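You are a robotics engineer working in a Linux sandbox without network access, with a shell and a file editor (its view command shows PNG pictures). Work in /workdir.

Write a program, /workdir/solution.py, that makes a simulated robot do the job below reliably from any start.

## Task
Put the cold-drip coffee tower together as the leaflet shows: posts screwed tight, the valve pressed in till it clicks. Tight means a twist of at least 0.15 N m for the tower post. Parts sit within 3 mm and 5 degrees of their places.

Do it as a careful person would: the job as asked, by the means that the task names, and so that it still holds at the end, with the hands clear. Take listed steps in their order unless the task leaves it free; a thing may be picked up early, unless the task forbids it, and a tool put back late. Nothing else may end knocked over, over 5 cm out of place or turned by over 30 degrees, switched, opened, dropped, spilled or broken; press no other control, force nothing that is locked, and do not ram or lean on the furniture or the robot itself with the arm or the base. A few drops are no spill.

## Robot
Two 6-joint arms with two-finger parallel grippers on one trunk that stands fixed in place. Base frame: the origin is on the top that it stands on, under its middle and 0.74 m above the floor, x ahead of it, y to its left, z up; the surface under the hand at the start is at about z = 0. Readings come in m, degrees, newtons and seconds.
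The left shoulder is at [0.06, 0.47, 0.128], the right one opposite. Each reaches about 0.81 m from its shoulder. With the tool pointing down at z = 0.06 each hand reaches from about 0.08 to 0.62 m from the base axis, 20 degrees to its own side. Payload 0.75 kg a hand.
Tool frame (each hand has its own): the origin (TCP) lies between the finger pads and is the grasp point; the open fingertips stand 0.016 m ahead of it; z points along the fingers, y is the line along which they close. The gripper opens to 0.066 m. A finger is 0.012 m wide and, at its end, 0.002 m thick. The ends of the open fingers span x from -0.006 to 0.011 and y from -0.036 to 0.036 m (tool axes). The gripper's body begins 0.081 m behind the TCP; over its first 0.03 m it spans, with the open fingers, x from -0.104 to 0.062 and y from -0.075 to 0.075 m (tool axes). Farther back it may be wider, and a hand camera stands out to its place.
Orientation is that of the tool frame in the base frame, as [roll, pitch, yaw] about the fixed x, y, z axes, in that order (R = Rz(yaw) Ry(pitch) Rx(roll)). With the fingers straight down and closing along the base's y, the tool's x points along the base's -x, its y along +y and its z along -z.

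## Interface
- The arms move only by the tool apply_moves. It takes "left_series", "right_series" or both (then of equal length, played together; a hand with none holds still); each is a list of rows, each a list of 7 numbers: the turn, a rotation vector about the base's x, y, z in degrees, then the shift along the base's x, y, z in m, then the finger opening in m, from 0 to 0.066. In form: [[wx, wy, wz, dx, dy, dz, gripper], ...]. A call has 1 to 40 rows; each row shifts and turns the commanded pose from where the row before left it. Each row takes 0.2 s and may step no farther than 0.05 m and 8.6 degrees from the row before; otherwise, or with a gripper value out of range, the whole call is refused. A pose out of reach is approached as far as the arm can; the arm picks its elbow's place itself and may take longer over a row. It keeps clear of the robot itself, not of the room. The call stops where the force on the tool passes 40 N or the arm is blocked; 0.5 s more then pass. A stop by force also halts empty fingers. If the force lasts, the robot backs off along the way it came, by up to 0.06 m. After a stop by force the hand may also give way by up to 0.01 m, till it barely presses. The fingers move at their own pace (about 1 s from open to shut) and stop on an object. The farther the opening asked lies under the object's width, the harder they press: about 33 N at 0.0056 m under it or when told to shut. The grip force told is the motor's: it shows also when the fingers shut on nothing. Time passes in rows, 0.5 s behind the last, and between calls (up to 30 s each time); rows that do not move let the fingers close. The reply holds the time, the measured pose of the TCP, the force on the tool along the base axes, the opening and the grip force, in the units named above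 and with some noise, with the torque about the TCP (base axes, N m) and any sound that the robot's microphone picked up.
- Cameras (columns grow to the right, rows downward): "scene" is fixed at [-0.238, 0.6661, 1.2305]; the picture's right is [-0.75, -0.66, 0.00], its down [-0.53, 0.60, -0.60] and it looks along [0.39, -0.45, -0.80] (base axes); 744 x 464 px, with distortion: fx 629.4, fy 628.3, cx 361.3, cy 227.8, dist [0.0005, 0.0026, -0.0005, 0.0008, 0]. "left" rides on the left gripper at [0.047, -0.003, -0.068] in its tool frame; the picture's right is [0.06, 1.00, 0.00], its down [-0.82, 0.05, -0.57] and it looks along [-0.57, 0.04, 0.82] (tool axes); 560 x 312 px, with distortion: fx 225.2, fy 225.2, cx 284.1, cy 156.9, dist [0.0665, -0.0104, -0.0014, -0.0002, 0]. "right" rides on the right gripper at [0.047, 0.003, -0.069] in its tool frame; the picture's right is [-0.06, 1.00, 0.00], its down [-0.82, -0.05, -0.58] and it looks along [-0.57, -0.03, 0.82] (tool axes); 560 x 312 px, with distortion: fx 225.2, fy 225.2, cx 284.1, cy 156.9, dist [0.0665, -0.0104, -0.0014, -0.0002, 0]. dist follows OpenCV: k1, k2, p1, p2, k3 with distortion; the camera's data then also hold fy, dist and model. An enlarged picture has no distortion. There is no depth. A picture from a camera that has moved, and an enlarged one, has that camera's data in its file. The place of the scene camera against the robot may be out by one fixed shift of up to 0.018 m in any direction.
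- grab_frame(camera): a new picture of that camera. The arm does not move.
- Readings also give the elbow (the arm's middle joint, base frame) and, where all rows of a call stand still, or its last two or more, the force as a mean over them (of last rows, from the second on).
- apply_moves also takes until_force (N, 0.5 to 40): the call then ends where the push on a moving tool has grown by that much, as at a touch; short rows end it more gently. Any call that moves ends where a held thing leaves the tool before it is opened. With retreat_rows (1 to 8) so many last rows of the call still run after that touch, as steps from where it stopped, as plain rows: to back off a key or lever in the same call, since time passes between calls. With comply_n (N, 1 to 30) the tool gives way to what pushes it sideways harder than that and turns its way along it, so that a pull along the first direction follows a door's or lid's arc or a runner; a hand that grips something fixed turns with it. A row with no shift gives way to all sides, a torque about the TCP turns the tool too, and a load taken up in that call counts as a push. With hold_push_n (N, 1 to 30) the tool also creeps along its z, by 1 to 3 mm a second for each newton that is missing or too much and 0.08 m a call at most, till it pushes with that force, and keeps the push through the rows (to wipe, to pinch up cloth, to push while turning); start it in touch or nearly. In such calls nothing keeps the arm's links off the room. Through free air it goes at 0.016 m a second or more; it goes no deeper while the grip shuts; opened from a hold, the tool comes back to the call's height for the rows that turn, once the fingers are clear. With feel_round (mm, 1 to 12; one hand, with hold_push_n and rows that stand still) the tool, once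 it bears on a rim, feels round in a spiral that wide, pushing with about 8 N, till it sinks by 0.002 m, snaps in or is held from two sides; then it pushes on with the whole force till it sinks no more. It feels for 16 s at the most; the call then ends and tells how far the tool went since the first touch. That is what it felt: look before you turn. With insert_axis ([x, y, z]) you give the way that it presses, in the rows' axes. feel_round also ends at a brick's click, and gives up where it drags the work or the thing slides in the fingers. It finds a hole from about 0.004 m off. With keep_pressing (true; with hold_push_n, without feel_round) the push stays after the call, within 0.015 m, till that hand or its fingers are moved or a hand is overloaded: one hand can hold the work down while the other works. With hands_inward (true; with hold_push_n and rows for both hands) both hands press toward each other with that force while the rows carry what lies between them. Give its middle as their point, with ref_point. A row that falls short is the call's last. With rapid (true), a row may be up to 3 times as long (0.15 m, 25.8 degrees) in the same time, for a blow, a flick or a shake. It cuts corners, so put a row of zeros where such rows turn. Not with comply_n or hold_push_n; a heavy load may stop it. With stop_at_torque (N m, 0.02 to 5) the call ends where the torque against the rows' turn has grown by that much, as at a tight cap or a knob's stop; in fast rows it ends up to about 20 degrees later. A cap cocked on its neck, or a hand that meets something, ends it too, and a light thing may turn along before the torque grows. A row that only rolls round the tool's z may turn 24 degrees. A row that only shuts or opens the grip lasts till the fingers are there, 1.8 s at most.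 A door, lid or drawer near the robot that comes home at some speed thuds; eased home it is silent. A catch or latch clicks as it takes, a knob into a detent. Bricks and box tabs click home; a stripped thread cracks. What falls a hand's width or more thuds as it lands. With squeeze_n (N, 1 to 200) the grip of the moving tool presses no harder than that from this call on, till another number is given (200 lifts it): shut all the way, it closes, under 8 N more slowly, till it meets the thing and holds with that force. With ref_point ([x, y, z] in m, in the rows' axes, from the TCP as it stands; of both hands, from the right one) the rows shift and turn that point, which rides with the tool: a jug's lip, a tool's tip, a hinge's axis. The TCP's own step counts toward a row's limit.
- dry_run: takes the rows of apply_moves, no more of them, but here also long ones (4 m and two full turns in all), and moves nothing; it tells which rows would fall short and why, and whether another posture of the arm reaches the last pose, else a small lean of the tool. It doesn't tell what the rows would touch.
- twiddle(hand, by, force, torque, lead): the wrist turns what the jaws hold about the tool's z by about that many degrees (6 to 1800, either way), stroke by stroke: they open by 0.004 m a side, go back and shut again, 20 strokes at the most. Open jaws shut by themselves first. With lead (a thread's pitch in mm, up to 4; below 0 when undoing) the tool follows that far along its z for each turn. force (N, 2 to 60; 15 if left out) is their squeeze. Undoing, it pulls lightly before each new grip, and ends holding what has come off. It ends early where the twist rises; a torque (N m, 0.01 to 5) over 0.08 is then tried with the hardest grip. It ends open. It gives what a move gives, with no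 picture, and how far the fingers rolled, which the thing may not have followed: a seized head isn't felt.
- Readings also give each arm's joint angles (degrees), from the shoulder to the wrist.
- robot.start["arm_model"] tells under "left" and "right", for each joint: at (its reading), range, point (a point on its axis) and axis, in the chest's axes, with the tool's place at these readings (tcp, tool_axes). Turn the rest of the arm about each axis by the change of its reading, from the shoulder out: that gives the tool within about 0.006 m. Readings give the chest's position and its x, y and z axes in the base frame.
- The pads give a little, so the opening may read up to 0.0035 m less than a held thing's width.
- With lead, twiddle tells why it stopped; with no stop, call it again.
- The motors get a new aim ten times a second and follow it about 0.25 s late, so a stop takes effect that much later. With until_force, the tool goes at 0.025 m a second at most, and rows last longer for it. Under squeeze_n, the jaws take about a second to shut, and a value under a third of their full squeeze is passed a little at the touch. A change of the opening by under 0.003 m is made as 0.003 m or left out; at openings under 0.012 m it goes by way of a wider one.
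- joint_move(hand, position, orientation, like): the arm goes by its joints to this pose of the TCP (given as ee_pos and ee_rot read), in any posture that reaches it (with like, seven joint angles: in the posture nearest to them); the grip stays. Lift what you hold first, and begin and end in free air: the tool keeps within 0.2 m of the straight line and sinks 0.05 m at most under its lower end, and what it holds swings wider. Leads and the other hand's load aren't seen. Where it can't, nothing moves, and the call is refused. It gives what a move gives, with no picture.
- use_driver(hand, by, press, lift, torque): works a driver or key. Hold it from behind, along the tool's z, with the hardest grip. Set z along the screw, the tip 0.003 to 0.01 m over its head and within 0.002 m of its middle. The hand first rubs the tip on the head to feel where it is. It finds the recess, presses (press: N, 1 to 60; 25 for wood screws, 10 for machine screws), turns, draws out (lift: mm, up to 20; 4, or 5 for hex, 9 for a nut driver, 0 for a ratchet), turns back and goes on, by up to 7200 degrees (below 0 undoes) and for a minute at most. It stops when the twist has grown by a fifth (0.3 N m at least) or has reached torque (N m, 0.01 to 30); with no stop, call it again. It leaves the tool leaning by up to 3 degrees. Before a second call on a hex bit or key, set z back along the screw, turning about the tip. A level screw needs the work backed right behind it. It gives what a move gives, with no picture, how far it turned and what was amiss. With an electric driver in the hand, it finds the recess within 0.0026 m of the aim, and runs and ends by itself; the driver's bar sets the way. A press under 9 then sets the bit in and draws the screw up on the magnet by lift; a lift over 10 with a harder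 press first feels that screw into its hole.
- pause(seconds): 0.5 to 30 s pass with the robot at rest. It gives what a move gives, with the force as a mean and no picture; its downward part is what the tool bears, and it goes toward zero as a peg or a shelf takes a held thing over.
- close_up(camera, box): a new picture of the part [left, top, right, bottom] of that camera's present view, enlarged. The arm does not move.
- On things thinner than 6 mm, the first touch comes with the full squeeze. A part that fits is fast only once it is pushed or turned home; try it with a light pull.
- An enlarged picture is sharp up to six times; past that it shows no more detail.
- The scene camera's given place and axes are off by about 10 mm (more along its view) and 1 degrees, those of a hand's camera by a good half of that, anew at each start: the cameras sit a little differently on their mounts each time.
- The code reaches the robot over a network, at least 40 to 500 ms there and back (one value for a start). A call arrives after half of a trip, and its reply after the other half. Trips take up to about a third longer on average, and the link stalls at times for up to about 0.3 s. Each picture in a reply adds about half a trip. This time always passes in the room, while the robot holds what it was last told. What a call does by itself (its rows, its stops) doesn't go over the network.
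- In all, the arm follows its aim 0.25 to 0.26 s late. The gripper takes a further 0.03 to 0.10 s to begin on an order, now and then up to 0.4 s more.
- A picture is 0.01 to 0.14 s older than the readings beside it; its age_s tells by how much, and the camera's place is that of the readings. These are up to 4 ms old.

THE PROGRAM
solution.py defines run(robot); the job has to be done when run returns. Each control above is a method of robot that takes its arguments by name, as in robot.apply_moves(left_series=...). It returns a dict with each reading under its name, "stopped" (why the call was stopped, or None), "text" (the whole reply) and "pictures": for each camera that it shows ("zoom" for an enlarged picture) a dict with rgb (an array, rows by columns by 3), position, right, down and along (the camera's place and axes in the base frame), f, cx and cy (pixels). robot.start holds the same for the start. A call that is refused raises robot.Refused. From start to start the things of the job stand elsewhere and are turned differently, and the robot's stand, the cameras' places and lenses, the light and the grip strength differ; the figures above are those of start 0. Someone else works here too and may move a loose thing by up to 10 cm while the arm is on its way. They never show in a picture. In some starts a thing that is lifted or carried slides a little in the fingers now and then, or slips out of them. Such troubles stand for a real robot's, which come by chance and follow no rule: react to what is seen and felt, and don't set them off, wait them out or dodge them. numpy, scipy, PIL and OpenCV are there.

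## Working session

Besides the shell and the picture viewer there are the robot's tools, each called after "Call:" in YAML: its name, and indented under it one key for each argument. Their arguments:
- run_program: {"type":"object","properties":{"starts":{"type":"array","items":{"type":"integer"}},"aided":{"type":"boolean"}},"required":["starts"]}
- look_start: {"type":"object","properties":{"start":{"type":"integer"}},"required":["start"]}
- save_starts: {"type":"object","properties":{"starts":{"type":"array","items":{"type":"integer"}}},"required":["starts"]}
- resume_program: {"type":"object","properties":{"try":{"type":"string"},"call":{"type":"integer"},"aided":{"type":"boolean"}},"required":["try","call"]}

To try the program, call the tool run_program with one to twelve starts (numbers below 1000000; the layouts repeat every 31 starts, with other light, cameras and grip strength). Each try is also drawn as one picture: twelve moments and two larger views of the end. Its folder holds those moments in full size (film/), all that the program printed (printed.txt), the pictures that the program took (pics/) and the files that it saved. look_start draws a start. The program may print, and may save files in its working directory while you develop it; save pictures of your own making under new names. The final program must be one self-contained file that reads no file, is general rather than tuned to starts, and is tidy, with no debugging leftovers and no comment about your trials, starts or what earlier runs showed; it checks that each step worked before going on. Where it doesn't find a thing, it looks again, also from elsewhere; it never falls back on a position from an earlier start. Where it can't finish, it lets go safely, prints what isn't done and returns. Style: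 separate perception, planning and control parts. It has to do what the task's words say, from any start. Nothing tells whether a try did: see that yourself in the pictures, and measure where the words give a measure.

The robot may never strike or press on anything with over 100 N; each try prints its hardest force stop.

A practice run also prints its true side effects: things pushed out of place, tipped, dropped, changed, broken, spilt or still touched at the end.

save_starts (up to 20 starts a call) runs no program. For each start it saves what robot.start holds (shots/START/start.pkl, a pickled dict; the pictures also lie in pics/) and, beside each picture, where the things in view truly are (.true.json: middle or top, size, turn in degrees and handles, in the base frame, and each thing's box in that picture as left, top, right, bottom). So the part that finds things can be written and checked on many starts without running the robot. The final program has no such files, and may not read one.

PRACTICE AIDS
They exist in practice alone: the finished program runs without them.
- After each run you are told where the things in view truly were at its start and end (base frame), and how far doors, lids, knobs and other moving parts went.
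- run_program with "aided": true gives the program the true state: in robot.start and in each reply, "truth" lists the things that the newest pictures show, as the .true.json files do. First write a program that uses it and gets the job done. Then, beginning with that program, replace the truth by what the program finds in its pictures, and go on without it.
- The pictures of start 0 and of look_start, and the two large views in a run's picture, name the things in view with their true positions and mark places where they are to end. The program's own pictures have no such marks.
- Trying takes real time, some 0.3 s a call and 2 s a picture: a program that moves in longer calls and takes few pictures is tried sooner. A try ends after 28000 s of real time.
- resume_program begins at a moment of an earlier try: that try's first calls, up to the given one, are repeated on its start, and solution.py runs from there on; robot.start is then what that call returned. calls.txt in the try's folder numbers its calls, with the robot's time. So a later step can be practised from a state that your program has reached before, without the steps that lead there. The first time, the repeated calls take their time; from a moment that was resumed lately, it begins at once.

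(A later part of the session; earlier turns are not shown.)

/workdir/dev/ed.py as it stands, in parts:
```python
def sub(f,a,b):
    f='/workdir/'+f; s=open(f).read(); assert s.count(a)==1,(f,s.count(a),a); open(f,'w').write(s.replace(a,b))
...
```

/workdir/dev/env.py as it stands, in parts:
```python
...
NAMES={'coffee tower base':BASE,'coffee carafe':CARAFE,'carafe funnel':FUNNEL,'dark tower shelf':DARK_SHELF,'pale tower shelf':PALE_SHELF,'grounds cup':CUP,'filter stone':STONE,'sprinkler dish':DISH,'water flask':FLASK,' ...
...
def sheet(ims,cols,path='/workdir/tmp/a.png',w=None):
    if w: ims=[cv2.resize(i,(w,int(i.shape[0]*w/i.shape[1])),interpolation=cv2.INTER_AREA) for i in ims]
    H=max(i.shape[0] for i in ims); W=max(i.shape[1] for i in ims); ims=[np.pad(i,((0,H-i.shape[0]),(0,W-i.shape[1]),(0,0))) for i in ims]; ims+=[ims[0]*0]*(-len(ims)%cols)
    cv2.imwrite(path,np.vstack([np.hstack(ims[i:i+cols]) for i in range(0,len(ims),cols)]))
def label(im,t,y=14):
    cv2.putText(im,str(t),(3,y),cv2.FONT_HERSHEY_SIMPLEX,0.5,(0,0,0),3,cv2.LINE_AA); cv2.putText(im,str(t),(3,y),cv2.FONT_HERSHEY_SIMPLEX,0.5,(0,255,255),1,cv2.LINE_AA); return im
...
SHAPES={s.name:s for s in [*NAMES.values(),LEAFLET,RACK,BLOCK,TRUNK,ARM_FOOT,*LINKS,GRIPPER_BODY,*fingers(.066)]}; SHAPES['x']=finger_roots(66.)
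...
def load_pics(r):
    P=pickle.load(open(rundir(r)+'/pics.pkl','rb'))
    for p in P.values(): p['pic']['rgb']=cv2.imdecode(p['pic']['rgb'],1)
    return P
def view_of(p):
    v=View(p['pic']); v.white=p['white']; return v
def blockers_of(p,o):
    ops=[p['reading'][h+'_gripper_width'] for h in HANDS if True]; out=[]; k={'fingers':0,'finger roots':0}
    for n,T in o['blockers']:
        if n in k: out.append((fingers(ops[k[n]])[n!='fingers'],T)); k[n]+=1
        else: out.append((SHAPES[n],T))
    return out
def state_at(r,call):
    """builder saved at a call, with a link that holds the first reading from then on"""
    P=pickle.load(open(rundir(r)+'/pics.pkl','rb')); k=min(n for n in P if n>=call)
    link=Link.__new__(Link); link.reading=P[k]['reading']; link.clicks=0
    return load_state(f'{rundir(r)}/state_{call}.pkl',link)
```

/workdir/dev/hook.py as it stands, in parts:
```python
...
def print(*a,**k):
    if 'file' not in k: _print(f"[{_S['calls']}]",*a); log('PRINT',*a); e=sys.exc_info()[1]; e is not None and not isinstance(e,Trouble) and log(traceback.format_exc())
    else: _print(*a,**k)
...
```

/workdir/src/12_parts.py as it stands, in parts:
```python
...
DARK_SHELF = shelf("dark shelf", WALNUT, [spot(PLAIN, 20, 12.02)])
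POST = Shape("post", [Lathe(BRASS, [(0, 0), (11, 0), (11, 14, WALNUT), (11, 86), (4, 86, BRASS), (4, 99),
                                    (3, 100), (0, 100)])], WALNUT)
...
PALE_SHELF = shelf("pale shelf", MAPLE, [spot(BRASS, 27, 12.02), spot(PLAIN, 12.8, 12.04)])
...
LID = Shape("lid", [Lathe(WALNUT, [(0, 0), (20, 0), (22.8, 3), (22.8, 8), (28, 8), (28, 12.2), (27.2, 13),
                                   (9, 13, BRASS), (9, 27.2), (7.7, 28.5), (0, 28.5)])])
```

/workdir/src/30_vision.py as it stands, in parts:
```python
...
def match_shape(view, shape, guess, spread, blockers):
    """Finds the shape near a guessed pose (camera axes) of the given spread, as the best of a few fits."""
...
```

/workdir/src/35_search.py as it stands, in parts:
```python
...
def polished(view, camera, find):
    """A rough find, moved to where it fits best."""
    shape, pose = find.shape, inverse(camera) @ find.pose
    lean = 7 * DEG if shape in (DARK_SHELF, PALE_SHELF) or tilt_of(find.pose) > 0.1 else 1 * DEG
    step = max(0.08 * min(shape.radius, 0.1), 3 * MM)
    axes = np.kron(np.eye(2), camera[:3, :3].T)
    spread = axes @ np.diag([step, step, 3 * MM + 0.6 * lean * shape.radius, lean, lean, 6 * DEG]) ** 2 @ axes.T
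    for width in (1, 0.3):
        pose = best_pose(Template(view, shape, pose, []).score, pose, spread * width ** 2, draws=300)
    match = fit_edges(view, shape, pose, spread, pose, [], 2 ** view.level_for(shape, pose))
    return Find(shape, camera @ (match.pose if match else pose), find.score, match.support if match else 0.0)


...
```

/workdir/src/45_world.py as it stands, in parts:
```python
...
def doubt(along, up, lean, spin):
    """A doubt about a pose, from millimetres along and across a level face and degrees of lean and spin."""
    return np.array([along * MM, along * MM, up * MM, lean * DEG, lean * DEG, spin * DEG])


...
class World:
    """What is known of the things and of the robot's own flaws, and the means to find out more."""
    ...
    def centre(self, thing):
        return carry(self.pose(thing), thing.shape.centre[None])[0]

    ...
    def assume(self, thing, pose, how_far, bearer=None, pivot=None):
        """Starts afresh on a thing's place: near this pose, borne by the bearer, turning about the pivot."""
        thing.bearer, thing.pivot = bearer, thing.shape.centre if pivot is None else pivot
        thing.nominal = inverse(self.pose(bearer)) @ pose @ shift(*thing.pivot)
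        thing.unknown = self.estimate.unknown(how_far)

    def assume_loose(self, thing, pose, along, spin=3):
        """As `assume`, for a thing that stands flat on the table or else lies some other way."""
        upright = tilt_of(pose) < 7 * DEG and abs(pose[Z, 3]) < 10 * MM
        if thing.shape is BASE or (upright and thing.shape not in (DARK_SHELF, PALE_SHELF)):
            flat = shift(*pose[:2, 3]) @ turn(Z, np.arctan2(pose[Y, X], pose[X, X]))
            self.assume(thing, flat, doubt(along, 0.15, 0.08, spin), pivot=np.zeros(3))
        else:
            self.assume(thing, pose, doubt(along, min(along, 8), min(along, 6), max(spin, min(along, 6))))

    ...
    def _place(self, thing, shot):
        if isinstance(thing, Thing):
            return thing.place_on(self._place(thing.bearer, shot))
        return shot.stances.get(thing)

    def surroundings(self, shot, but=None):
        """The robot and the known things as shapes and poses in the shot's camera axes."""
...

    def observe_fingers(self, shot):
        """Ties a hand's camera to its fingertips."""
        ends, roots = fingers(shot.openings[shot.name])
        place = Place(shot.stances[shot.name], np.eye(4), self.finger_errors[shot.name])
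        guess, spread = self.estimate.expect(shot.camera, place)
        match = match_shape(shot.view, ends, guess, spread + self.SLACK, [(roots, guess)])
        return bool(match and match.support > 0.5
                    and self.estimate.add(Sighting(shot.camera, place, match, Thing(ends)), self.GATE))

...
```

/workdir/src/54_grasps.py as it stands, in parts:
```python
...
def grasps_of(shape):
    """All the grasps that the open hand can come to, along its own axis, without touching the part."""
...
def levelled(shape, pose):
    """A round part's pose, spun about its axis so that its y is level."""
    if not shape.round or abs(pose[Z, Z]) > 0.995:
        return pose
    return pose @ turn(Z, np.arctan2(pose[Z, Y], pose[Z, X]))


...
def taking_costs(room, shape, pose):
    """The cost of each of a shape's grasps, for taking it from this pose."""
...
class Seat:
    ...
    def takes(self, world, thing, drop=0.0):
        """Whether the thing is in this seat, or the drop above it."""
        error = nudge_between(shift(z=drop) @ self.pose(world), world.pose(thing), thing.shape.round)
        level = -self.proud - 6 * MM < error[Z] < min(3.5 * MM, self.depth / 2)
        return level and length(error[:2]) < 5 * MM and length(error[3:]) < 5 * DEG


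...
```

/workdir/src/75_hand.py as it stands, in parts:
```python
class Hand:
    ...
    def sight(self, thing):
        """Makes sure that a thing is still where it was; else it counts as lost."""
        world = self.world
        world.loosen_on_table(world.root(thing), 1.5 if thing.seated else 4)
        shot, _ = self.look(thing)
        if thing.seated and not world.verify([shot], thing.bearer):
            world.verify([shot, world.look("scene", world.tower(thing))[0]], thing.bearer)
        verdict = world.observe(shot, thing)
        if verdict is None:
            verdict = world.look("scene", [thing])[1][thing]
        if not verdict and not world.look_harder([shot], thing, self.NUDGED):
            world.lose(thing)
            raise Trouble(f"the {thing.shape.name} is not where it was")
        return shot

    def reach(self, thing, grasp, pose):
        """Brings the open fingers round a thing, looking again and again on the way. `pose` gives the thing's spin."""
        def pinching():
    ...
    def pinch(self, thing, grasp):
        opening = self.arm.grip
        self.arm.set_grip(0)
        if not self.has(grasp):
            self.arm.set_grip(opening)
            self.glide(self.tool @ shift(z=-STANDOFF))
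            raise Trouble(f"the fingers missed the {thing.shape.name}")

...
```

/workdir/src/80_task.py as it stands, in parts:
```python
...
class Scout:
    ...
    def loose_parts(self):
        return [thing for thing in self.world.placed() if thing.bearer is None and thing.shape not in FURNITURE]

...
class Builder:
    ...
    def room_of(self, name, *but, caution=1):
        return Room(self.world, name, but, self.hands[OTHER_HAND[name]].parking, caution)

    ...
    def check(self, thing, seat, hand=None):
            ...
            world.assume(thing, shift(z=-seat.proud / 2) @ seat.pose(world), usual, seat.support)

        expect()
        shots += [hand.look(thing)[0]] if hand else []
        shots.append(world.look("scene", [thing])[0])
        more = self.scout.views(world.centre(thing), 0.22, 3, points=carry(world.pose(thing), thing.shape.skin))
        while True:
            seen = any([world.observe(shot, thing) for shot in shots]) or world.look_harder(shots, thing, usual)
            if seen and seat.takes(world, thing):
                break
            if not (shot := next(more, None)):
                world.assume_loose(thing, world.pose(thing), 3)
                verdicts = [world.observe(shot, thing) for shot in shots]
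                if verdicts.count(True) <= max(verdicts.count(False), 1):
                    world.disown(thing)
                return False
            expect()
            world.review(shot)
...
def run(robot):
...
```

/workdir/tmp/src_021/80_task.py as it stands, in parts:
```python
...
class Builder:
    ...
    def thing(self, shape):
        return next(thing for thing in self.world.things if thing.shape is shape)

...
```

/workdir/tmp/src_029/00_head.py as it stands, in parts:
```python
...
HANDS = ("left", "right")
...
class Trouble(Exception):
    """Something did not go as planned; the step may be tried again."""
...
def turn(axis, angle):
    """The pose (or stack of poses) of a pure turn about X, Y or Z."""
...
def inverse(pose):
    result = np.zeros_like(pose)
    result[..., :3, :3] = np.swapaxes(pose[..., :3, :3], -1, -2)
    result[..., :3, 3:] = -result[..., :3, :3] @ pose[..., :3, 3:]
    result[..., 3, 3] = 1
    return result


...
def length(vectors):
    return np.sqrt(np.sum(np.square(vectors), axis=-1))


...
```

View /workdir/tmp/a.png

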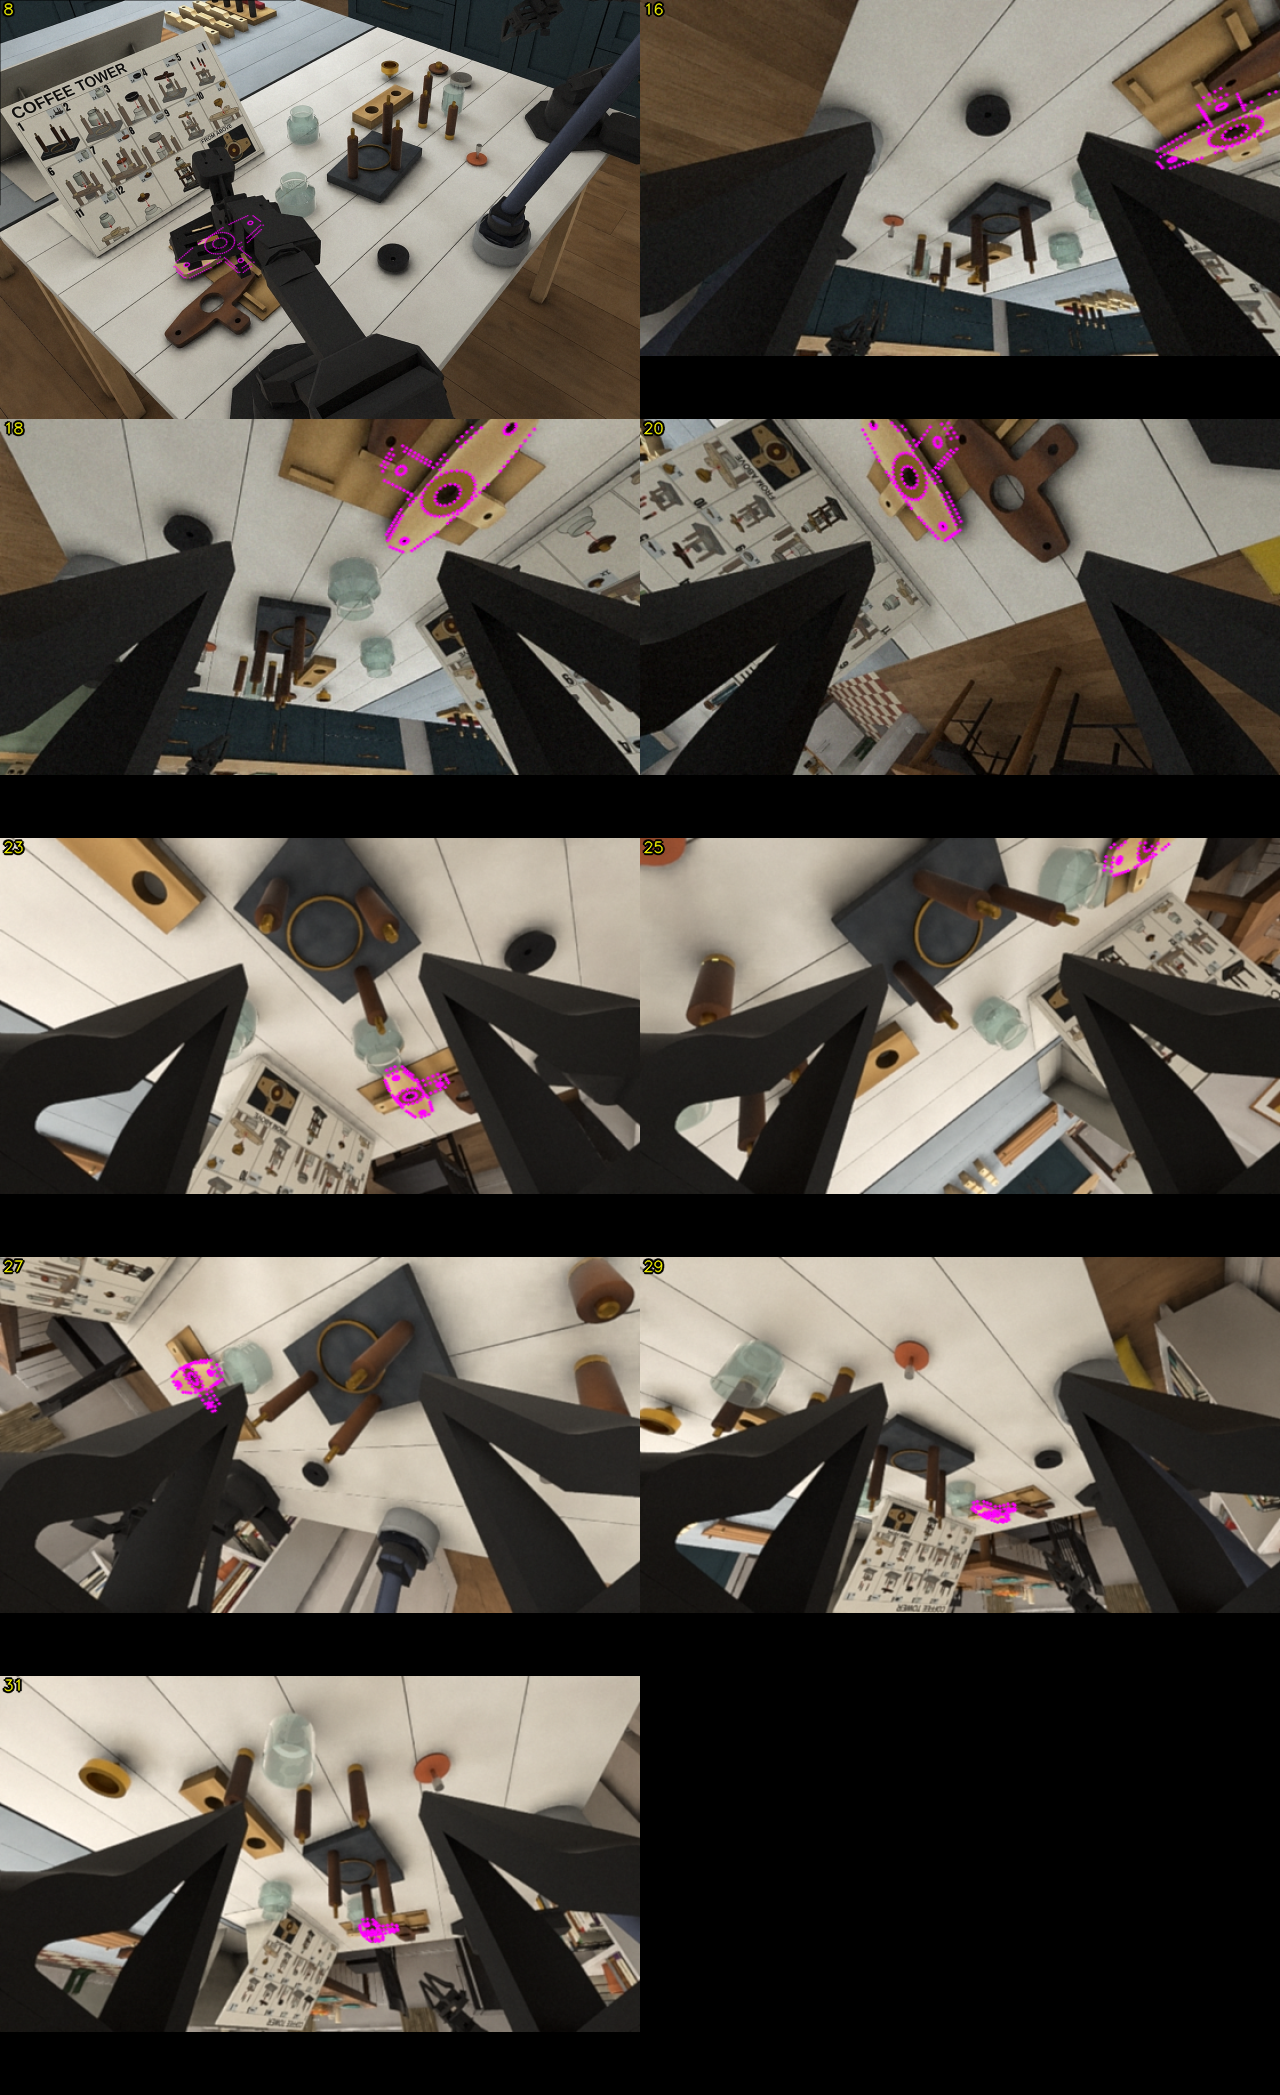

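```bash
cd /workdir && cat > dev/ht.py <<'EOF'
exec(open('/workdir/dev/env.py').read())
from multiprocessing import Pool
def one(run):
    P=pickle.load(open(run+'/pics.pkl','rb')); out=[]
    for k in sorted(P):
        p=P[k]; v=None
        for name in ('pale shelf','dark shelf','base'):
            o=[o for o in p['obs'] if o['shape']==name and o['verdict']]
            if not o: continue
            o=o[-1]; shape=SHAPES[name]
            dist=length(o['pose'][:3,3])
            if name=='base' and k>40: continue
            if p['name']!='scene' and dist>.3 and k>40: continue
            if v is None: p['pic']['rgb']=cv2.imdecode(p['pic']['rgb'],1); v=view_of(p)
            B=[b for b in blockers_of(p,o)]
            sp=4*World.SLACK
            a=match_shape(v,shape,o['pose'],sp,B); b=match_shape(v,shape,o['pose']@turn(Z,np.pi),sp,B)
            tr=[u for u in p['truth'] if NAMES.get(u['name']) is shape]
            z=tr[0]['centre'][2] if tr else -1
            if a and b: out.append((run[5:],k,p['name'],name,o['held'],z,dist,a.support,a.share,b.support,b.share))
    return out
if __name__=='__main__':
    with Pool(2) as p: out=sum(p.map(one,sorted(glob.glob('runs/03[12]_*')),1),[])
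    pickle.dump(out,open('tmp/ht.pkl','wb')); print(len(out))
EOF
time timeout 570 python3 dev/ht.py; python3 - <<'EOF'
import pickle,numpy as np
O=pickle.load(open('/workdir/tmp/ht.pkl','rb'))
bad=lambda o:o[0]=='032_start80' and o[3]=='pale shelf'
print([ (o[1],o[2][0],round(o[6],2),round(o[7]-o[9],2)) for o in O if bad(o)])
for name in ('pale shelf','dark shelf','base'):
  for tag,f in (('loose near',lambda o:not o[4] and 0<o[5]<.1 and o[6]<.3),('loose far',lambda o:not o[4] and 0<o[5]<.1 and o[6]>=.3),('held own',lambda o:o[4] and o[6]<.15),('held other',lambda o:o[4] and o[6]>=.15),('seated',lambda o:not o[4] and o[5]>.1 and o[8]>.5)):
    d=np.array([o[7]-o[9] for o in O if o[3]==name and f(o) and not bad(o)])
    if len(d): print(name,tag,len(d),np.round(np.percentile(d,[0,1,10,50,90]),2))
EOF
```

```text
2612
[(16, 'l', np.float64(0.5), -0.26), (18, 'l', np.float64(0.34), -0.24), (20, 'l', np.float64(0.38), -0.19), (23, 'r', np.float64(0.59), -0.23), (25, 'r', np.float64(0.6), -0.04), (27, 'r', np.float64(0.64), -0.01), (29, 'r', np.float64(0.85), 0.04), (31, 'r', np.float64(0.88), -0.09), (109, 'l', np.float64(0.27), -0.38), (111, 'l', np.float64(0.23), -0.38), (114, 'l', np.float64(0.21), -0.32), (118, 'l', np.float64(0.22), -0.03), (633, 'l', np.float64(0.2), -0.28), (635, 'l', np.float64(0.15), -0.19), (638, 'l', np.float64(0.12), -0.16), (642, 'l', np.float64(0.11), -0.11), (644, 'l', np.float64(0.11), -0.1), (646, 'l', np.float64(0.11), -0.1), (647, 's', np.float64(1.07), -0.3), (649, 'r', np.float64(0.25), -0.23), (661, 'l', np.float64(0.11), -0.1), (664, 'l', np.float64(0.14), -0.25), (665, 's', np.float64(1.08), -0.25), (680, 'r', np.float64(0.16), -0.14), (683, 's', np.float64(1.08), -0.24), (685, 'l', np.float64(0.24), -0.25), (700, 's', np.float64(1.08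), -0.23), (704, 's', np.float64(1.08), -0.22), (728, 'r', np.float64(0.15), -0.19), (729, 's', np.float64(1.08), -0.24), (749, 's', np.float64(1.08), -0.25), (767, 's', np.float64(1.08), -0.23), (784, 's', np.float64(1.08), -0.21)]
pale shelf loose near 66 [0.   0.05 0.12 0.2  0.36]
pale shelf loose far 288 [-0.3  -0.04  0.05  0.18  0.26]
pale shelf held own 78 [0.03 0.04 0.09 0.21 0.32]
pale shelf held other 39 [0.   0.04 0.13 0.21 0.27]
pale shelf seated 161 [-0.01  0.    0.07  0.21  0.31]
dark shelf loose near 62 [0.02 0.06 0.12 0.18 0.33]
dark shelf loose far 155 [-0.04 -0.01  0.06  0.19  0.29]
dark shelf held own 86 [0.09 0.1  0.11 0.25 0.41]
dark shelf held other 36 [0.   0.01 0.12 0.2  0.29]
dark shelf seated 686 [0.02 0.04 0.12 0.23 0.28]
base loose far 215 [0.09 0.12 0.22 0.28 0.32]
real	1m21.303s
user	2m36.986s
sys	0m1.224s
```

```bash
cd /workdir && cat src/54_grasps.py | sed -n 1,166p; cat src/56_errands.py
```

```text
@dataclass(frozen=True)
class Pinch:
    """A place at which a part can be taken, in millimetres; the fingertips go `reach` past it."""
    height: float
    width: float
    reach: float = 5
    at: tuple = (0, 0)
    yaws: tuple = tuple(range(0, 360, 15))
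    cost: float = 0.0
    on_pad: float = 2       # where along the tool's x the pads meet the part


SHELF_PINCHES = [Pinch(8, 56, 4, (-26, 0), (0, 180), 0.2), Pinch(8, 56, 4, (26, 0), (0, 180), 0.2),
                 Pinch(8, 32, 4, (0, 43), (90, 270)), Pinch(8, 32, 4, (0, 62), (90, 270), 0.7)]
PINCHES = {
    CARAFE: [Pinch(64, 54, 6)],
    FUNNEL: [Pinch(14, 58)],
    DARK_SHELF: SHELF_PINCHES,
    POST: [Pinch(74, 22, 8, on_pad=0), Pinch(50, 22, 8, cost=1.5, on_pad=0)],
    CUP: [Pinch(64, 54, 7), Pinch(40, 54, 7, cost=1.5)],
    STONE: [Pinch(38.5, 12, 4)],
    DISH: [Pinch(14, 58)],
    PALE_SHELF: SHELF_PINCHES,
    VALVE: [Pinch(33, 48), Pinch(28, 48, 4, cost=2)],
    FLASK: [Pinch(73, 54)],
    LID: [Pinch(23, 18, 4), Pinch(10.5, 56, 3, cost=2)],
}
STANDOFF = 45 * MM
DROP_COST = 150         # for each metre that a part is let fall
CRAMPED_COST = 4        # for taking a part with the fingers barely wider than it


@dataclass(frozen=True)
class Grasp:
    """A way to hold a part: the tool leans about the line between the pads, away from the part's axis."""
    pinch: Pinch
    lean: float
    yaw: float

    @property
    def width(self):
        return self.pinch.width * MM

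    @property
    def opening(self):
        return min(self.width + 14 * MM, FULLY_OPEN)

    @property
    def release(self):
        return self.width + 6 * MM

    @property
    def point(self):
        return np.array([*self.pinch.at, self.pinch.height]) * MM

    def tool(self):
        """The tool's pose in the part's axes."""
        return (shift(*self.point) @ turn(Z, self.yaw * DEG) @ turn(Y, (180 - self.lean) * DEG)
                @ shift(-self.pinch.on_pad * MM, 0, self.pinch.reach * MM - FINGERTIP))


@functools.cache
def grasps_of(shape):
    """All the grasps that the open hand can come to, along its own axis, without touching the part."""
    grasps = []
    for pinch, lean in itertools.product(PINCHES[shape], range(-170, 181, 10)):
        for yaws in [pinch.yaws] if shape.round else [(yaw,) for yaw in pinch.yaws]:
            grasp = Grasp(pinch, lean, yaws[0])
            hand = np.vstack([part.skin for part in (GRIPPER_BODY, *fingers(grasp.opening))])
            hand = np.vstack([hand - back * UP for back in (0, 0.015, 0.03)])
            if shape.distance(carry(grasp.tool, hand[length(hand) < 0.15])).min() > 2 * MM:
                grasps += [Grasp(pinch, lean, yaw) for yaw in yaws]
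    return grasps


def levelled(shape, pose):
    """A round part's pose, spun about its axis so that its y is level."""
    if not shape.round or abs(pose[Z, Z]) > 0.995:
        return pose
    return pose @ turn(Z, np.arctan2(pose[Z, Y], pose[Z, X]))


def way_costs(room, tools, opening, taking, rise=0.03):
    """The cost of working at each tool pose and of rising from it; in taking, also of coming along its axis."""
    slant = np.arccos(np.clip(-tools[:, Z, Z], -1, 1))
    costs = np.where(slant < 75 * DEG, (slant / (40 * DEG)) ** 2, np.inf)
    ways = [(tools, 1), (shift(z=rise) @ tools, 0.3)]
    if taking:
        costs += np.where(np.abs(tools[:, Z, Y]) < 0.6, 10 * tools[:, Z, Y] ** 2, np.inf)
        ways += [(tools @ shift(z=-back), 0.15) for back in (STANDOFF, STANDOFF / 2)]
    for way, weight in ways:
        rows = np.flatnonzero(np.isfinite(costs))
        costs[rows] += weight * room.cost(way[rows], opening)
    return costs


def by_pinch(shape):
    """A shape's grasps, pinch by pinch: one of them, and the tool poses of all."""
    for _, grasps in itertools.groupby(grasps_of(shape), lambda grasp: grasp.pinch):
        grasps = list(grasps)
        yield grasps[0], np.array([grasp.tool for grasp in grasps])


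def taking_costs(room, shape, pose):
    """The cost of each of a shape's grasps, for taking it from this pose."""
    costs = []
    for grasp, tools in by_pinch(shape):
        cost = way_costs(room, pose @ tools, grasp.opening, True)
        cramped = ~np.isfinite(cost)
        cost[cramped] = CRAMPED_COST + way_costs(room, pose @ tools[cramped], grasp.release, True)
        costs.append(cost + grasp.pinch.cost / 2)
    return np.concatenate(costs)


def best_of_like(shape, costs):
    """For each grasp, the least cost among those that hold the part alike; more if there is little choice."""
    if not shape.round:
        return costs
    alike = costs.reshape(-1, len(Pinch.yaws))
    return np.repeat(alike.min(axis=1) + 2 / np.maximum(np.isfinite(alike).sum(axis=1), 1) ** 2, len(Pinch.yaws))


@dataclass(frozen=True)
class Seat:
    """Where a part is let go: a pose on its support (None for the table), into which it goes by `depth`."""
    support: object
    local: np.ndarray
    depth: float
    drops: tuple = (0.0,)       # the heights from which it may fall into place
    twist: float = 0.0          # how far it is turned clockwise before it is let go
    proud: float = 0.0          # how much deeper it goes when it is screwed or pressed home
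    roomy: bool = False         # whether it has so much play that it needs careful centring

    @property
    def entry(self):
        """The height over the seat from which a part is lined up."""
        return self.depth + 0.012

    @property
    def twists(self):
        return [turn(Z, -twist) for twist in {0, self.twist / 2, self.twist}]

    def pose(self, world):
        return world.pose(self.support) @ self.local

    def takes(self, world, thing, drop=0.0):
        """Whether the thing is in this seat, or the drop above it."""
        error = nudge_between(shift(z=drop) @ self.pose(world), world.pose(thing), thing.shape.round)
        level = -self.proud - 6 * MM < error[Z] < min(3.5 * MM, self.depth / 2)
        return level and length(error[:2]) < 5 * MM and length(error[3:]) < 5 * DEG


def setting_costs(room, goals, hold, grasp, seat):
    """The cost of letting go at goals on a seat, with the tool at `hold` in the part's axes; a row for each drop."""
    return np.array([DROP_COST * drop + grasp.pinch.cost / 2 + np.mean(
        [way_costs(room, shift(z=drop) @ goals @ twist @ hold, grasp.release, False, max(seat.entry - drop, 0.03))
         for twist in seat.twists], axis=0) for drop in seat.drops])


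def seating_costs(room, shape, pose, seat):
    """The cost of each of a shape's grasps, for putting it on the seat, which is at this pose."""
    costs = [setting_costs(room, pose, tools, grasp, seat).min(axis=0) for grasp, tools in by_pinch(shape)]
    return best_of_like(shape, np.concatenate(costs))


@dataclass(eq=False)
class Errand:
    """A hand takes a thing by a grasp and sets it on a seat."""
    cost: float
    hand: str
    thing: Thing
    grasp: Grasp
    seat: Seat


DETOUR_COST = 4.5


def rests(world, thing):
    """Seats on free parts of the table: as upright as the thing rests safely, then on its side if it has toppled."""
    shape = thing.shape
    spots = np.array(list(itertools.product(np.arange(0.13, 0.52, 0.02), np.arange(-0.4, 0.41, 0.02), [0.01])))
    others = FIXTURES + [(other.shape, world.pose(other)) for other in world.placed() if other is not thing]
    space = np.min([other.distance(carry(inverse(pose), spots)) for other, pose in others], axis=0) - shape.radius
    chosen = []
    for k in np.argsort(0.03 * length(spots - [0.3, 0, 0]) - np.minimum(space, 0.06)):
        if space[k] > 0.01 and all(length(spots[k] - other) > 0.1 for other in chosen):
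            chosen.append(spots[k])
    tilts = [resting_tilts(shape)[shape is VALVE]]
    if shape.round and tilt_of(world.pose(thing)) > 75 * DEG:
        tilts.append(np.pi / 2)
    for tilt in tilts:
        ways = attitudes(shape, [tilt])[::3]
        for spot, way in itertools.product(chosen[:10 if len(ways) == 1 else 6], ways):
            yield Seat(None, shift(*spot[:2]) @ way, 0.01)


def dislikes(failures, hand, shape):
    """An extra cost for each of a shape's grasps that is like one that has failed."""
    turns = np.array([grasp.tool[:3, :3] for grasp in grasps_of(shape)])
    unlike = [3 - np.sum(turns * errand.grasp.tool[:3, :3], axis=(1, 2))
              for errand in failures if errand.hand == hand and errand.thing.shape is shape]
    return sum((0.3 + 1.5 * np.exp(-5 * difference) for difference in unlike), np.zeros(len(turns)))


class Dispatcher:
    """Chooses by which hand and grasp, and by way of which rests on the table, a thing gets to its seat.

    Costs come as tables with a row for each hand and a column for each grasp.
    """

    def __init__(self, world, rooms, thing, seat):
        self.world, self.rooms, self.thing = world, rooms, thing
        self.seats, self.remaining = [seat], [self._setting(seat)]

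    def _setting(self, seat):
        return np.array([seating_costs(room, self.thing.shape, seat.pose(self.world), seat) for room in self.rooms])

    def _taking(self, pose):
        return np.array([taking_costs(room, self.thing.shape, levelled(self.thing.shape, pose)) for room in self.rooms])

    def _onward(self, rest):
        """The least cost of getting from a rest to the seat, by the ways known so far."""
        return np.min(self._taking(rest.local) + self.remaining)

    def errand(self, failures):
        """The first errand of the best way for a thing that lies about; its cost is infinite if there is none."""
        shape = self.thing.shape
        taking = self._taking(self.world.pose(self.thing)) + [dislikes(failures, hand, shape) for hand in HANDS]
        least_by_detour = taking.min() + self.remaining[0].min() + DETOUR_COST
        for rest in rests(self.world, self.thing):
            if np.min(taking + self.remaining) > least_by_detour and np.isfinite(onward := self._onward(rest)):
                self.seats.append(rest)
                self.remaining.append(self._setting(rest) + DETOUR_COST + onward)
        costs = taking + self.remaining
        seat, hand, grasp = np.unravel_index(costs.argmin(), costs.shape)
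        return Errand(costs.min(), HANDS[hand], self.thing, grasps_of(shape)[grasp], self.seats[seat])

    def ways_down(self, grasp):
        """The rests on which the thing can be put down from the hand that holds it, best first."""
        cell = HANDS.index(self.thing.bearer), grasps_of(self.thing.shape).index(grasp)
        options = [(cost + min(self._onward(rest), 30), rest) for rest in rests(self.world, self.thing)
                   if np.isfinite(cost := self._setting(rest)[cell])]
        return [rest for _, rest in sorted(options, key=lambda option: option[0])]
```

```bash
cd /workdir && cat > /tmp/e.py <<'EOF'
exec(open('dev/ed.py').read())
sub('src/45_world.py','''    def observe_fingers(self, shot):''','''    def turn_if_reversed(self, shots, thing):
        """A shelf looks much the same when turned half round. Takes it so, and tells, if that fits clearly better."""
        gains, half_turn = [], turn(Z, np.pi)
        for shot in shots if thing.shape in SHELVES else ():
            pose = inverse(shot.camera.pose) @ self._place(thing, shot).pose
            blockers = [item for item in self.surroundings(shot, thing) if not item[0].clear]
            fits = [match_shape(shot.view, thing.shape, way, 4 * self.SLACK, blockers)
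                    for way in (pose, pose @ half_turn)]
            gains += [fits[1].support - fits[0].support] if all(fits) else []
        if not gains or np.mean(gains) < 0.08:
            return False
        self.assume(thing, self.pose(thing) @ half_turn, doubt(2, 2, 2, 2), thing.bearer)
        return True

    def observe_fingers(self, shot):''')
sub('src/45_world.py','thing.shape not in (DARK_SHELF, PALE_SHELF)','thing.shape not in SHELVES')
sub('src/35_search.py','shape in (DARK_SHELF, PALE_SHELF)','shape in SHELVES')
sub('src/12_parts.py','''                                   (9, 13, BRASS), (9, 27.2), (7.7, 28.5), (0, 28.5)])])
''','''                                   (9, 13, BRASS), (9, 27.2), (7.7, 28.5), (0, 28.5)])])
SHELVES = DARK_SHELF, PALE_SHELF
''')
sub('src/75_hand.py','''            raise Trouble(f"the {thing.shape.name} is not where it was")
        return shot
''','''            raise Trouble(f"the {thing.shape.name} is not where it was")
        if world.turn_if_reversed([shot], thing):
            raise Trouble(f"the {thing.shape.name} lies the other way round")
        return shot
''')
sub('src/80_task.py','''            if seen and seat.takes(world, thing):
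''','''            if seen and not world.turn_if_reversed(shots, thing) and seat.takes(world, thing):
''')
EOF
python3 /tmp/e.py; grep -n "DARK_SHELF, PALE_SHELF" src/*.py; cat src/50_room.py; cat dev/plan.py; cat src/22_robot_shapes.py
```

```text
src/12_parts.py:39:SHELVES = DARK_SHELF, PALE_SHELF
# ======================================================================================
# PLANNING
# ======================================================================================

USABLE_RANGE = np.array([[-150, 150], [-80, 64], [30, 168], [-150, 150], [13, 121], [-167, 167]]) * DEG
FOLDED = np.array([[0, -35, 110, 0, 70, 0], [0, -52, 150, 0, 45, 0], [0, -20, 135, 0, 35, 0]]) * DEG
RAISED = np.array([[0, -35, 85, 0, 70, 0], [0, -10, 60, 0, 85, 0]]) * DEG


def strain(q, give=0.0):
    """How awkward postures are: zero well inside the usable ranges, infinite outside them by more than `give`."""
    margin = (np.minimum(q - USABLE_RANGE[:, 0], USABLE_RANGE[:, 1] - q) + give) / (15 * DEG)
    cost = np.sum(np.maximum(1 - margin, 0) ** 2 / (0.25 + np.abs(margin)), axis=-1)
    return np.where(np.all(margin > 0, axis=-1), cost, np.inf)


def first_easy(costs, enough):
    """The index of the first cost that is low enough, else of the lowest; of the last if all are infinite."""
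    return np.argmin(np.maximum(costs, enough)) if np.isfinite(costs).any() else -1


def at_waist(q, waist):
    return np.append(waist, q[1:])


@functools.lru_cache(maxsize=512)
def probes(solid, spacing):
    return solid.skin(spacing)


class Room:
    """All that one arm, and what it holds, has to keep clear of."""
    FAR = 0.04
    MARGINS = np.array([15, 15, 15, 15, 15, 7, 1.5, 5, 0]) * MM     # as in `arm_shapes`, then the load

    def __init__(self, world, hand, but=(), other_arm=None, caution=1):
        self.flaws, self.hand = world.flaws[hand], hand
        self.margins, self.give = caution * self.MARGINS, (1 - caution) * 8 * DEG
        other = OTHER_HAND[hand]
        links = world.links(other) if other_arm is None else world.flaws[other].links(other_arm)
        items = FIXTURES + [(TURRET_ZONE, world.links(hand)[0])] + arm_shapes(links, world.link.opening(other))
        items += [(thing.shape, world.pose(thing)) for thing in world.placed()
                  if thing.bearer != hand and thing not in but]
        self.solids = [(solid, inverse(pose)) for shape, pose in items for solid in shape.bulk]
        skins = [carry(pose, probes(solid, solid.radius / 3)) for shape, pose in items for solid in shape.bulk]
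        self.low = np.array([skin.min(axis=0) for skin in skins])
        self.high = np.array([skin.max(axis=0) for skin in skins])

    def clearance(self, q, opening, load=None):
        """For each posture, the room to spare toward things and toward the table.

        The load is a shape and its pose in the tool's axes.
        """
        links = self.flaws.links(q)
        shapes = arm_shapes(links, opening) + ([(load[0], links[-1] @ load[1])] if load else [])
        moving = [(solid, poses, margin)
                  for (shape, poses), margin in zip(shapes, self.margins) for solid in shape.bulk]
        things, table = np.full((2, len(q)), self.FAR)
        for solid, poses, margin in moving[3:]:
            points = probes(solid, max(5 * MM, 1.3 * margin, solid.radius / 12))
            table = np.minimum(table, (poses[:, Z, :3] @ points.T + poses[:, Z, 3:]).min(axis=1) - margin)
            centres = carry(poses, solid.centre[None])
            apart = length(np.maximum(np.maximum(self.low - centres, centres - self.high), 0)) - solid.radius - margin
            for k in np.argsort(apart.min(axis=0)):
                rows = np.flatnonzero((apart[:, k] < things) & (things > -5 * MM))
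                if len(rows):
                    gaps = self._gap(k, poses[rows], points, margin + things[rows])
                    things[rows] = np.minimum(things[rows], gaps - margin)
        return things, table

    def _gap(self, k, poses, points, of_interest):
        solid, to_solid = self.solids[k]
        spots = carry(poses, points)
        outside = np.maximum(self.low[k] - spots, spots - self.high[k]).max(axis=2)
        near = outside < np.maximum(of_interest, 0)[:, None]
        gaps = np.full(near.shape, np.inf)
        gaps[near] = np.maximum(solid.distance(carry(to_solid, spots[near])), outside[near])
        return gaps.min(axis=1)

    def cost(self, tools, opening):
        """How poor each tool pose is to be at: infinite where it is out of reach or collides."""
        q = self.flaws.readings(tools)
        cost = strain(q, self.give)
        rows = np.flatnonzero(np.isfinite(cost))
        if len(rows):
            things, table = self.clearance(q[rows], opening)
            least = np.minimum(things, table)
            cost[rows] += 2 * np.maximum(1 - things / (12 * MM), 0) ** 2
            cost[rows] += np.where(least > 0, 3 * np.maximum(1 - least / (2.5 * MM), 0) ** 2, np.inf)
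        return cost


def travel_between(a, b):
    return length((a - b) * [0.5, 0.5, 0.4, 0.15, 0.2, 0.08])


def waypoints(room, start, goal):
    """Postures that a path may go through: above and behind its ends, folded up, and some at random."""
    tools = room.flaws.links(np.array([start, goal]))[-1]
    poses = [shift(z=height) @ tools for height in (0.04, 0.08, 0.13, 0.19, 0.26)]
    poses += [tools @ shift(z=-distance) for distance in (0.05, 0.11)]
    lifted = room.flaws.readings(np.concatenate(poses))
    shoulder_back = [end - np.eye(6)[SHOULDER] * angle * DEG for end in (start, goal) for angle in (10, 22, 36)]
    folded = np.array([posture + np.array([1, 0, 0, 0, 0, 1]) * (start + share * (goal - start))
                       for posture in (FOLDED[0], *RAISED) for share in (0, 0.5, 1)])
    random = np.random.default_rng(0)
    nodes = np.vstack([lifted, shoulder_back, folded])
    nodes = nodes[np.isfinite(strain(nodes))]
    nodes = np.vstack([nodes, random.choice(nodes, 30) + random.normal(0, 12 * DEG, (30, 6))])
    return np.vstack([start, goal, nodes[np.isfinite(strain(nodes))]])


def route(room, start, goal, opening, load, margin):
    """A short path of postures that keeps the margin, or near its ends as much as there is there; or None."""
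    if not np.all(np.isfinite(goal)):
        return None
    ends = room.flaws.links(np.array([start, goal]))[-1]
    at_ends = np.minimum(*room.clearance(np.array([start, goal]), opening, load)) - 1.5 * MM

    def spare(q):
        tools = room.flaws.links(q)[-1]
        away = length(tools[:, None, :3, 3] - ends[:, :3, 3]) + 0.1 * length(tools[:, None, :3, X] - ends[:, :3, X])
        needed = np.minimum(np.min(at_ends + 0.12 * np.maximum(away - 0.03, 0), axis=1), margin)
        return np.minimum(*room.clearance(q, opening, load)) - needed

    nodes = waypoints(room, start, goal)
    nodes = nodes[spare(nodes) >= 0]
    lengths = travel_between(nodes[:, None], nodes) + 0.03
    free = set()
    for _ in range(250):
        _, before = csgraph.dijkstra(lengths, indices=0, return_predecessors=True)
        path = [1]
        while path[0] > 0:
            path.insert(0, before[path[0]])
        if path[0] < 0:
            break
        for a, b in zip(path, path[1:]):
            if (a, b) not in free:
                q = np.linspace(nodes[a], nodes[b], int(lengths[a, b] / 0.014) + 2)
                if spare(q[::4]).min() < 0 or spare(q).min() < 0:
                    lengths[a, b] = lengths[b, a] = np.inf
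                    break
                free.add((a, b))
        else:
            return nodes[path[1:]]
    return None


exec(open('/workdir/dev/env.py').read())
def plan(run,call):
    b=state_at(run,call); w=b.world
    step=STEPS[len(b.done)]; shape=step.shape
    for v in [t for t in b.scout.loose_parts() if t.shape is shape]:
      for caution in (1,.6):
        t0=time.time(); e=b.dispatcher(v,b.seat_of(step),caution).errand([])
        print(run,shape.name,w.centre(v)*1000,round(tilt_of(w.pose(v))/DEG),'cost',round(e.cost,1),e.hand,e.grasp.lean,e.grasp.yaw,e.grasp.pinch.height,'direct' if e.seat.support else (e.seat.local[:2,3],e.seat.local[:3,Z]),round(time.time()-t0,1))
    return b
if __name__=='__main__':
    for c in sys.argv[2:]: plan(sys.argv[1],int(c))


@functools.lru_cache(maxsize=64)
def finger_ends(opening):
    """The front parts of both fingers, in the tool's axes, at an opening given in millimetres."""
    corners = np.array([(8, 0, 16), (8, 1.75, 16), (-2, 0, 16), (-2, 1.75, 16),
                        (18.8, 2, -40), (18.8, 26.9, -40), (-22.6, 5.7, -40), (-22.6, 26.9, -40)])
    return Shape("fingers", [Hull(BLACK, (corners + [0, opening / 2, 0]) * [1, side, 1]) for side in (1, -1)])


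@functools.lru_cache(maxsize=64)
def finger_roots(opening):
    section = ((19, -39), (32, -52), (32, -66), (20, -81), (-22, -39), (-29, -60), (-22, -81))
    corners = np.array([(x, opening / 2 + y, z) for x, z in section for y in (3, 27 if z > -40 else 34)])
    return Shape("finger roots", [Hull(BLACK, corners * [1, side, 1]) for side in (1, -1)])


def fingers(opening):
    millimetres = round(opening / MM, 1)
    return finger_ends(millimetres), finger_roots(millimetres)


GRIPPER_BODY = Shape("gripper", [
    box(BLACK, (-29, 29), (-75, 75), (-108, -81)), box(BLACK, (-28, 28), (-25, 25), (-150, -108)),
    box(BLACK, (-105, -28), (-32, 32), (-135, -85)), box(BLACK, (28, 64), (-12, 12), (-95, -66))])
# The links behind the gripper, each in the axes that `link_poses` gives it.
LINKS = [
    Shape("turret", [Lathe(BLACK, [(0, -128), (66, -128), (66, -55), (50, -45), (50, 20), (0, 20)])]),
    Shape("upper arm", [box(BLACK, (-22, 22), (-55, 55), (-20, 70)), box(BLACK, (-12, 12), (-22, 22), (70, 235)),
                        box(BLACK, (-22, 78), (-55, 55), (235, 322))]),
    Shape("forearm", [box(BLACK, (-18, 60), (-55, 55), (-20, 20)), box(BLACK, (60, 200), (-24, 24), (-24, 20))]),
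    Shape("wrist motors", [box(BLACK, (-100, 15), (-38, 38), (-20, 20))]),
    Shape("wrist", [box(BLACK, (-18, 70), (-28, 28), (-18, 55))])]
# The robot keeps its gripper out of this zone round its own turret.
TURRET_ZONE = Shape("turret zone", [Lathe(BLACK, [(0, -128), (90, -128), (90, -45), (75, -25), (75, 45), (0, 45)])])
ARM_FOOT = Shape("arm foot", [Lathe(BLACK, [(0, 0), (108, 0), (108, 12), (0, 12)]),
                              box(BLACK, (-200, -50), (-55, 55), (0, 55))])
TRUNK = Shape("trunk", [
    Lathe(PLAIN, [(0, 0), (52, 0), (52, 35), (42, 40), (42, 75), (25, 125), (0, 125)]),
    Hull(PLAIN, [(35 - 0.34 * z + x, y, z) for z in (100, 700) for x, y in ((-22, 0), (22, 0), (0, -22), (0, 22))])])
FIXTURES = [(TRUNK, np.eye(4)), *((ARM_FOOT, shift(x, y)) for x, y, _ in SHOULDERS.values())]


def arm_shapes(links, opening):
    """An arm's shapes with their poses; the fingers come last."""
    return [*zip(LINKS, links), *((shape, links[-1]) for shape in (GRIPPER_BODY, *fingers(opening)))]
```

```bash
cd /workdir && awk -F'[][ ]' '$2>=185 && $2<=215' runs/032_start45/log.txt | grep -vE "glide|travel|grip|shot" | cut -c1-170 | head -30; ls runs/032_start45/ | grep -E "^v4[1-4]|state_4[0-5]"
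```

```text
[188 371s 385]   taken, opening 0.0203
[190 373s 387]   in hand [-0.6  0.3  0.1] [ 1.  -0.1 -0. ]
[193 381s 393] PRINT FORCED DROP post
[193 381s 393] PRINT post: forced drop
[193 381s 393] STATE recover
[194 383s 394] LOSE post
[200 390s 403]    verify True  err[ 0.5  0.9 -0. ] tilt 0.0/0
[200 390s 403] SEARCH ['post']
[201 390s 405] find; lost: []
[207 405s 413] reconsider err[ 1.3 -0.2  0. ] tilt 90.6/90
[207 405s 413] DISOWN post
[207 405s 413] LOSE post
[207 405s 419] RECONSIDERED post err[-4.5 14.1 14.1] tilt 89.0/90
[207 405s 419] search done; missing []
[207 405s 419]   errand inf left -170 direct
[207 405s 420]   errand 0.4 right 0 direct
[207 405s 421]   errand 0.4 right 0 direct
[207 405s 421]   take right post 74 (0, 0) lean 0 yaw 345
[210 418s 428]    fingers True 0.84 2
state_424.pkl
state_430.pkl
state_441.pkl
state_452.pkl
v412_right.jpg
v423_right.jpg
v424_scene.jpg
v436_scene.jpg
v447_scene.jpg
```

```bash
cd /workdir && cat > dev/t16.py <<'EOF'
exec(open('/workdir/dev/env.py').read())
b=state_at('032_start45',441); w=b.world
t=[t for t in b.scout.loose_parts() if t.shape is POST][0]; print(w.centre(t)*1000,w.pose(t)[:3,Z])
P=load_pics('032_start45'); ims=[]
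for k in (436,438,440,441,447,449,451):
    if k in P:
        v=view_of(P[k]); o=[o for o in P[k]['obs'] if o['shape']=='post' and o['verdict']]
        im=v.rgb[:,:,::-1].copy(); ims.append(label(cv2.resize(im,(600,int(600*im.shape[0]/im.shape[1])),interpolation=cv2.INTER_AREA),k))
print([k for k in P if 430<k<460])
sheet(ims[:4],2)
for caution in (1,.6,.3):
  for name in HANDS:
    room=b.room_of(name,t,caution=caution); c=taking_costs(room,POST,levelled(POST,w.pose(t))); G=grasps_of(POST)
    print(caution,name,[(G[k].pinch.height,G[k].lean,G[k].yaw,round(c[k],1)) for k in np.argsort(c)[:4] if np.isfinite(c[k])])
EOF
python3 dev/t16.py
```

```text
[145.03 -99.25  10.62] [-0.31  0.95 -0.  ]
[436, 437, 439, 441, 447, 448, 450, 452, 458, 459]
1 left []
1 right []
0.6 left []
0.6 right []
0.3 left []
0.3 right []
```

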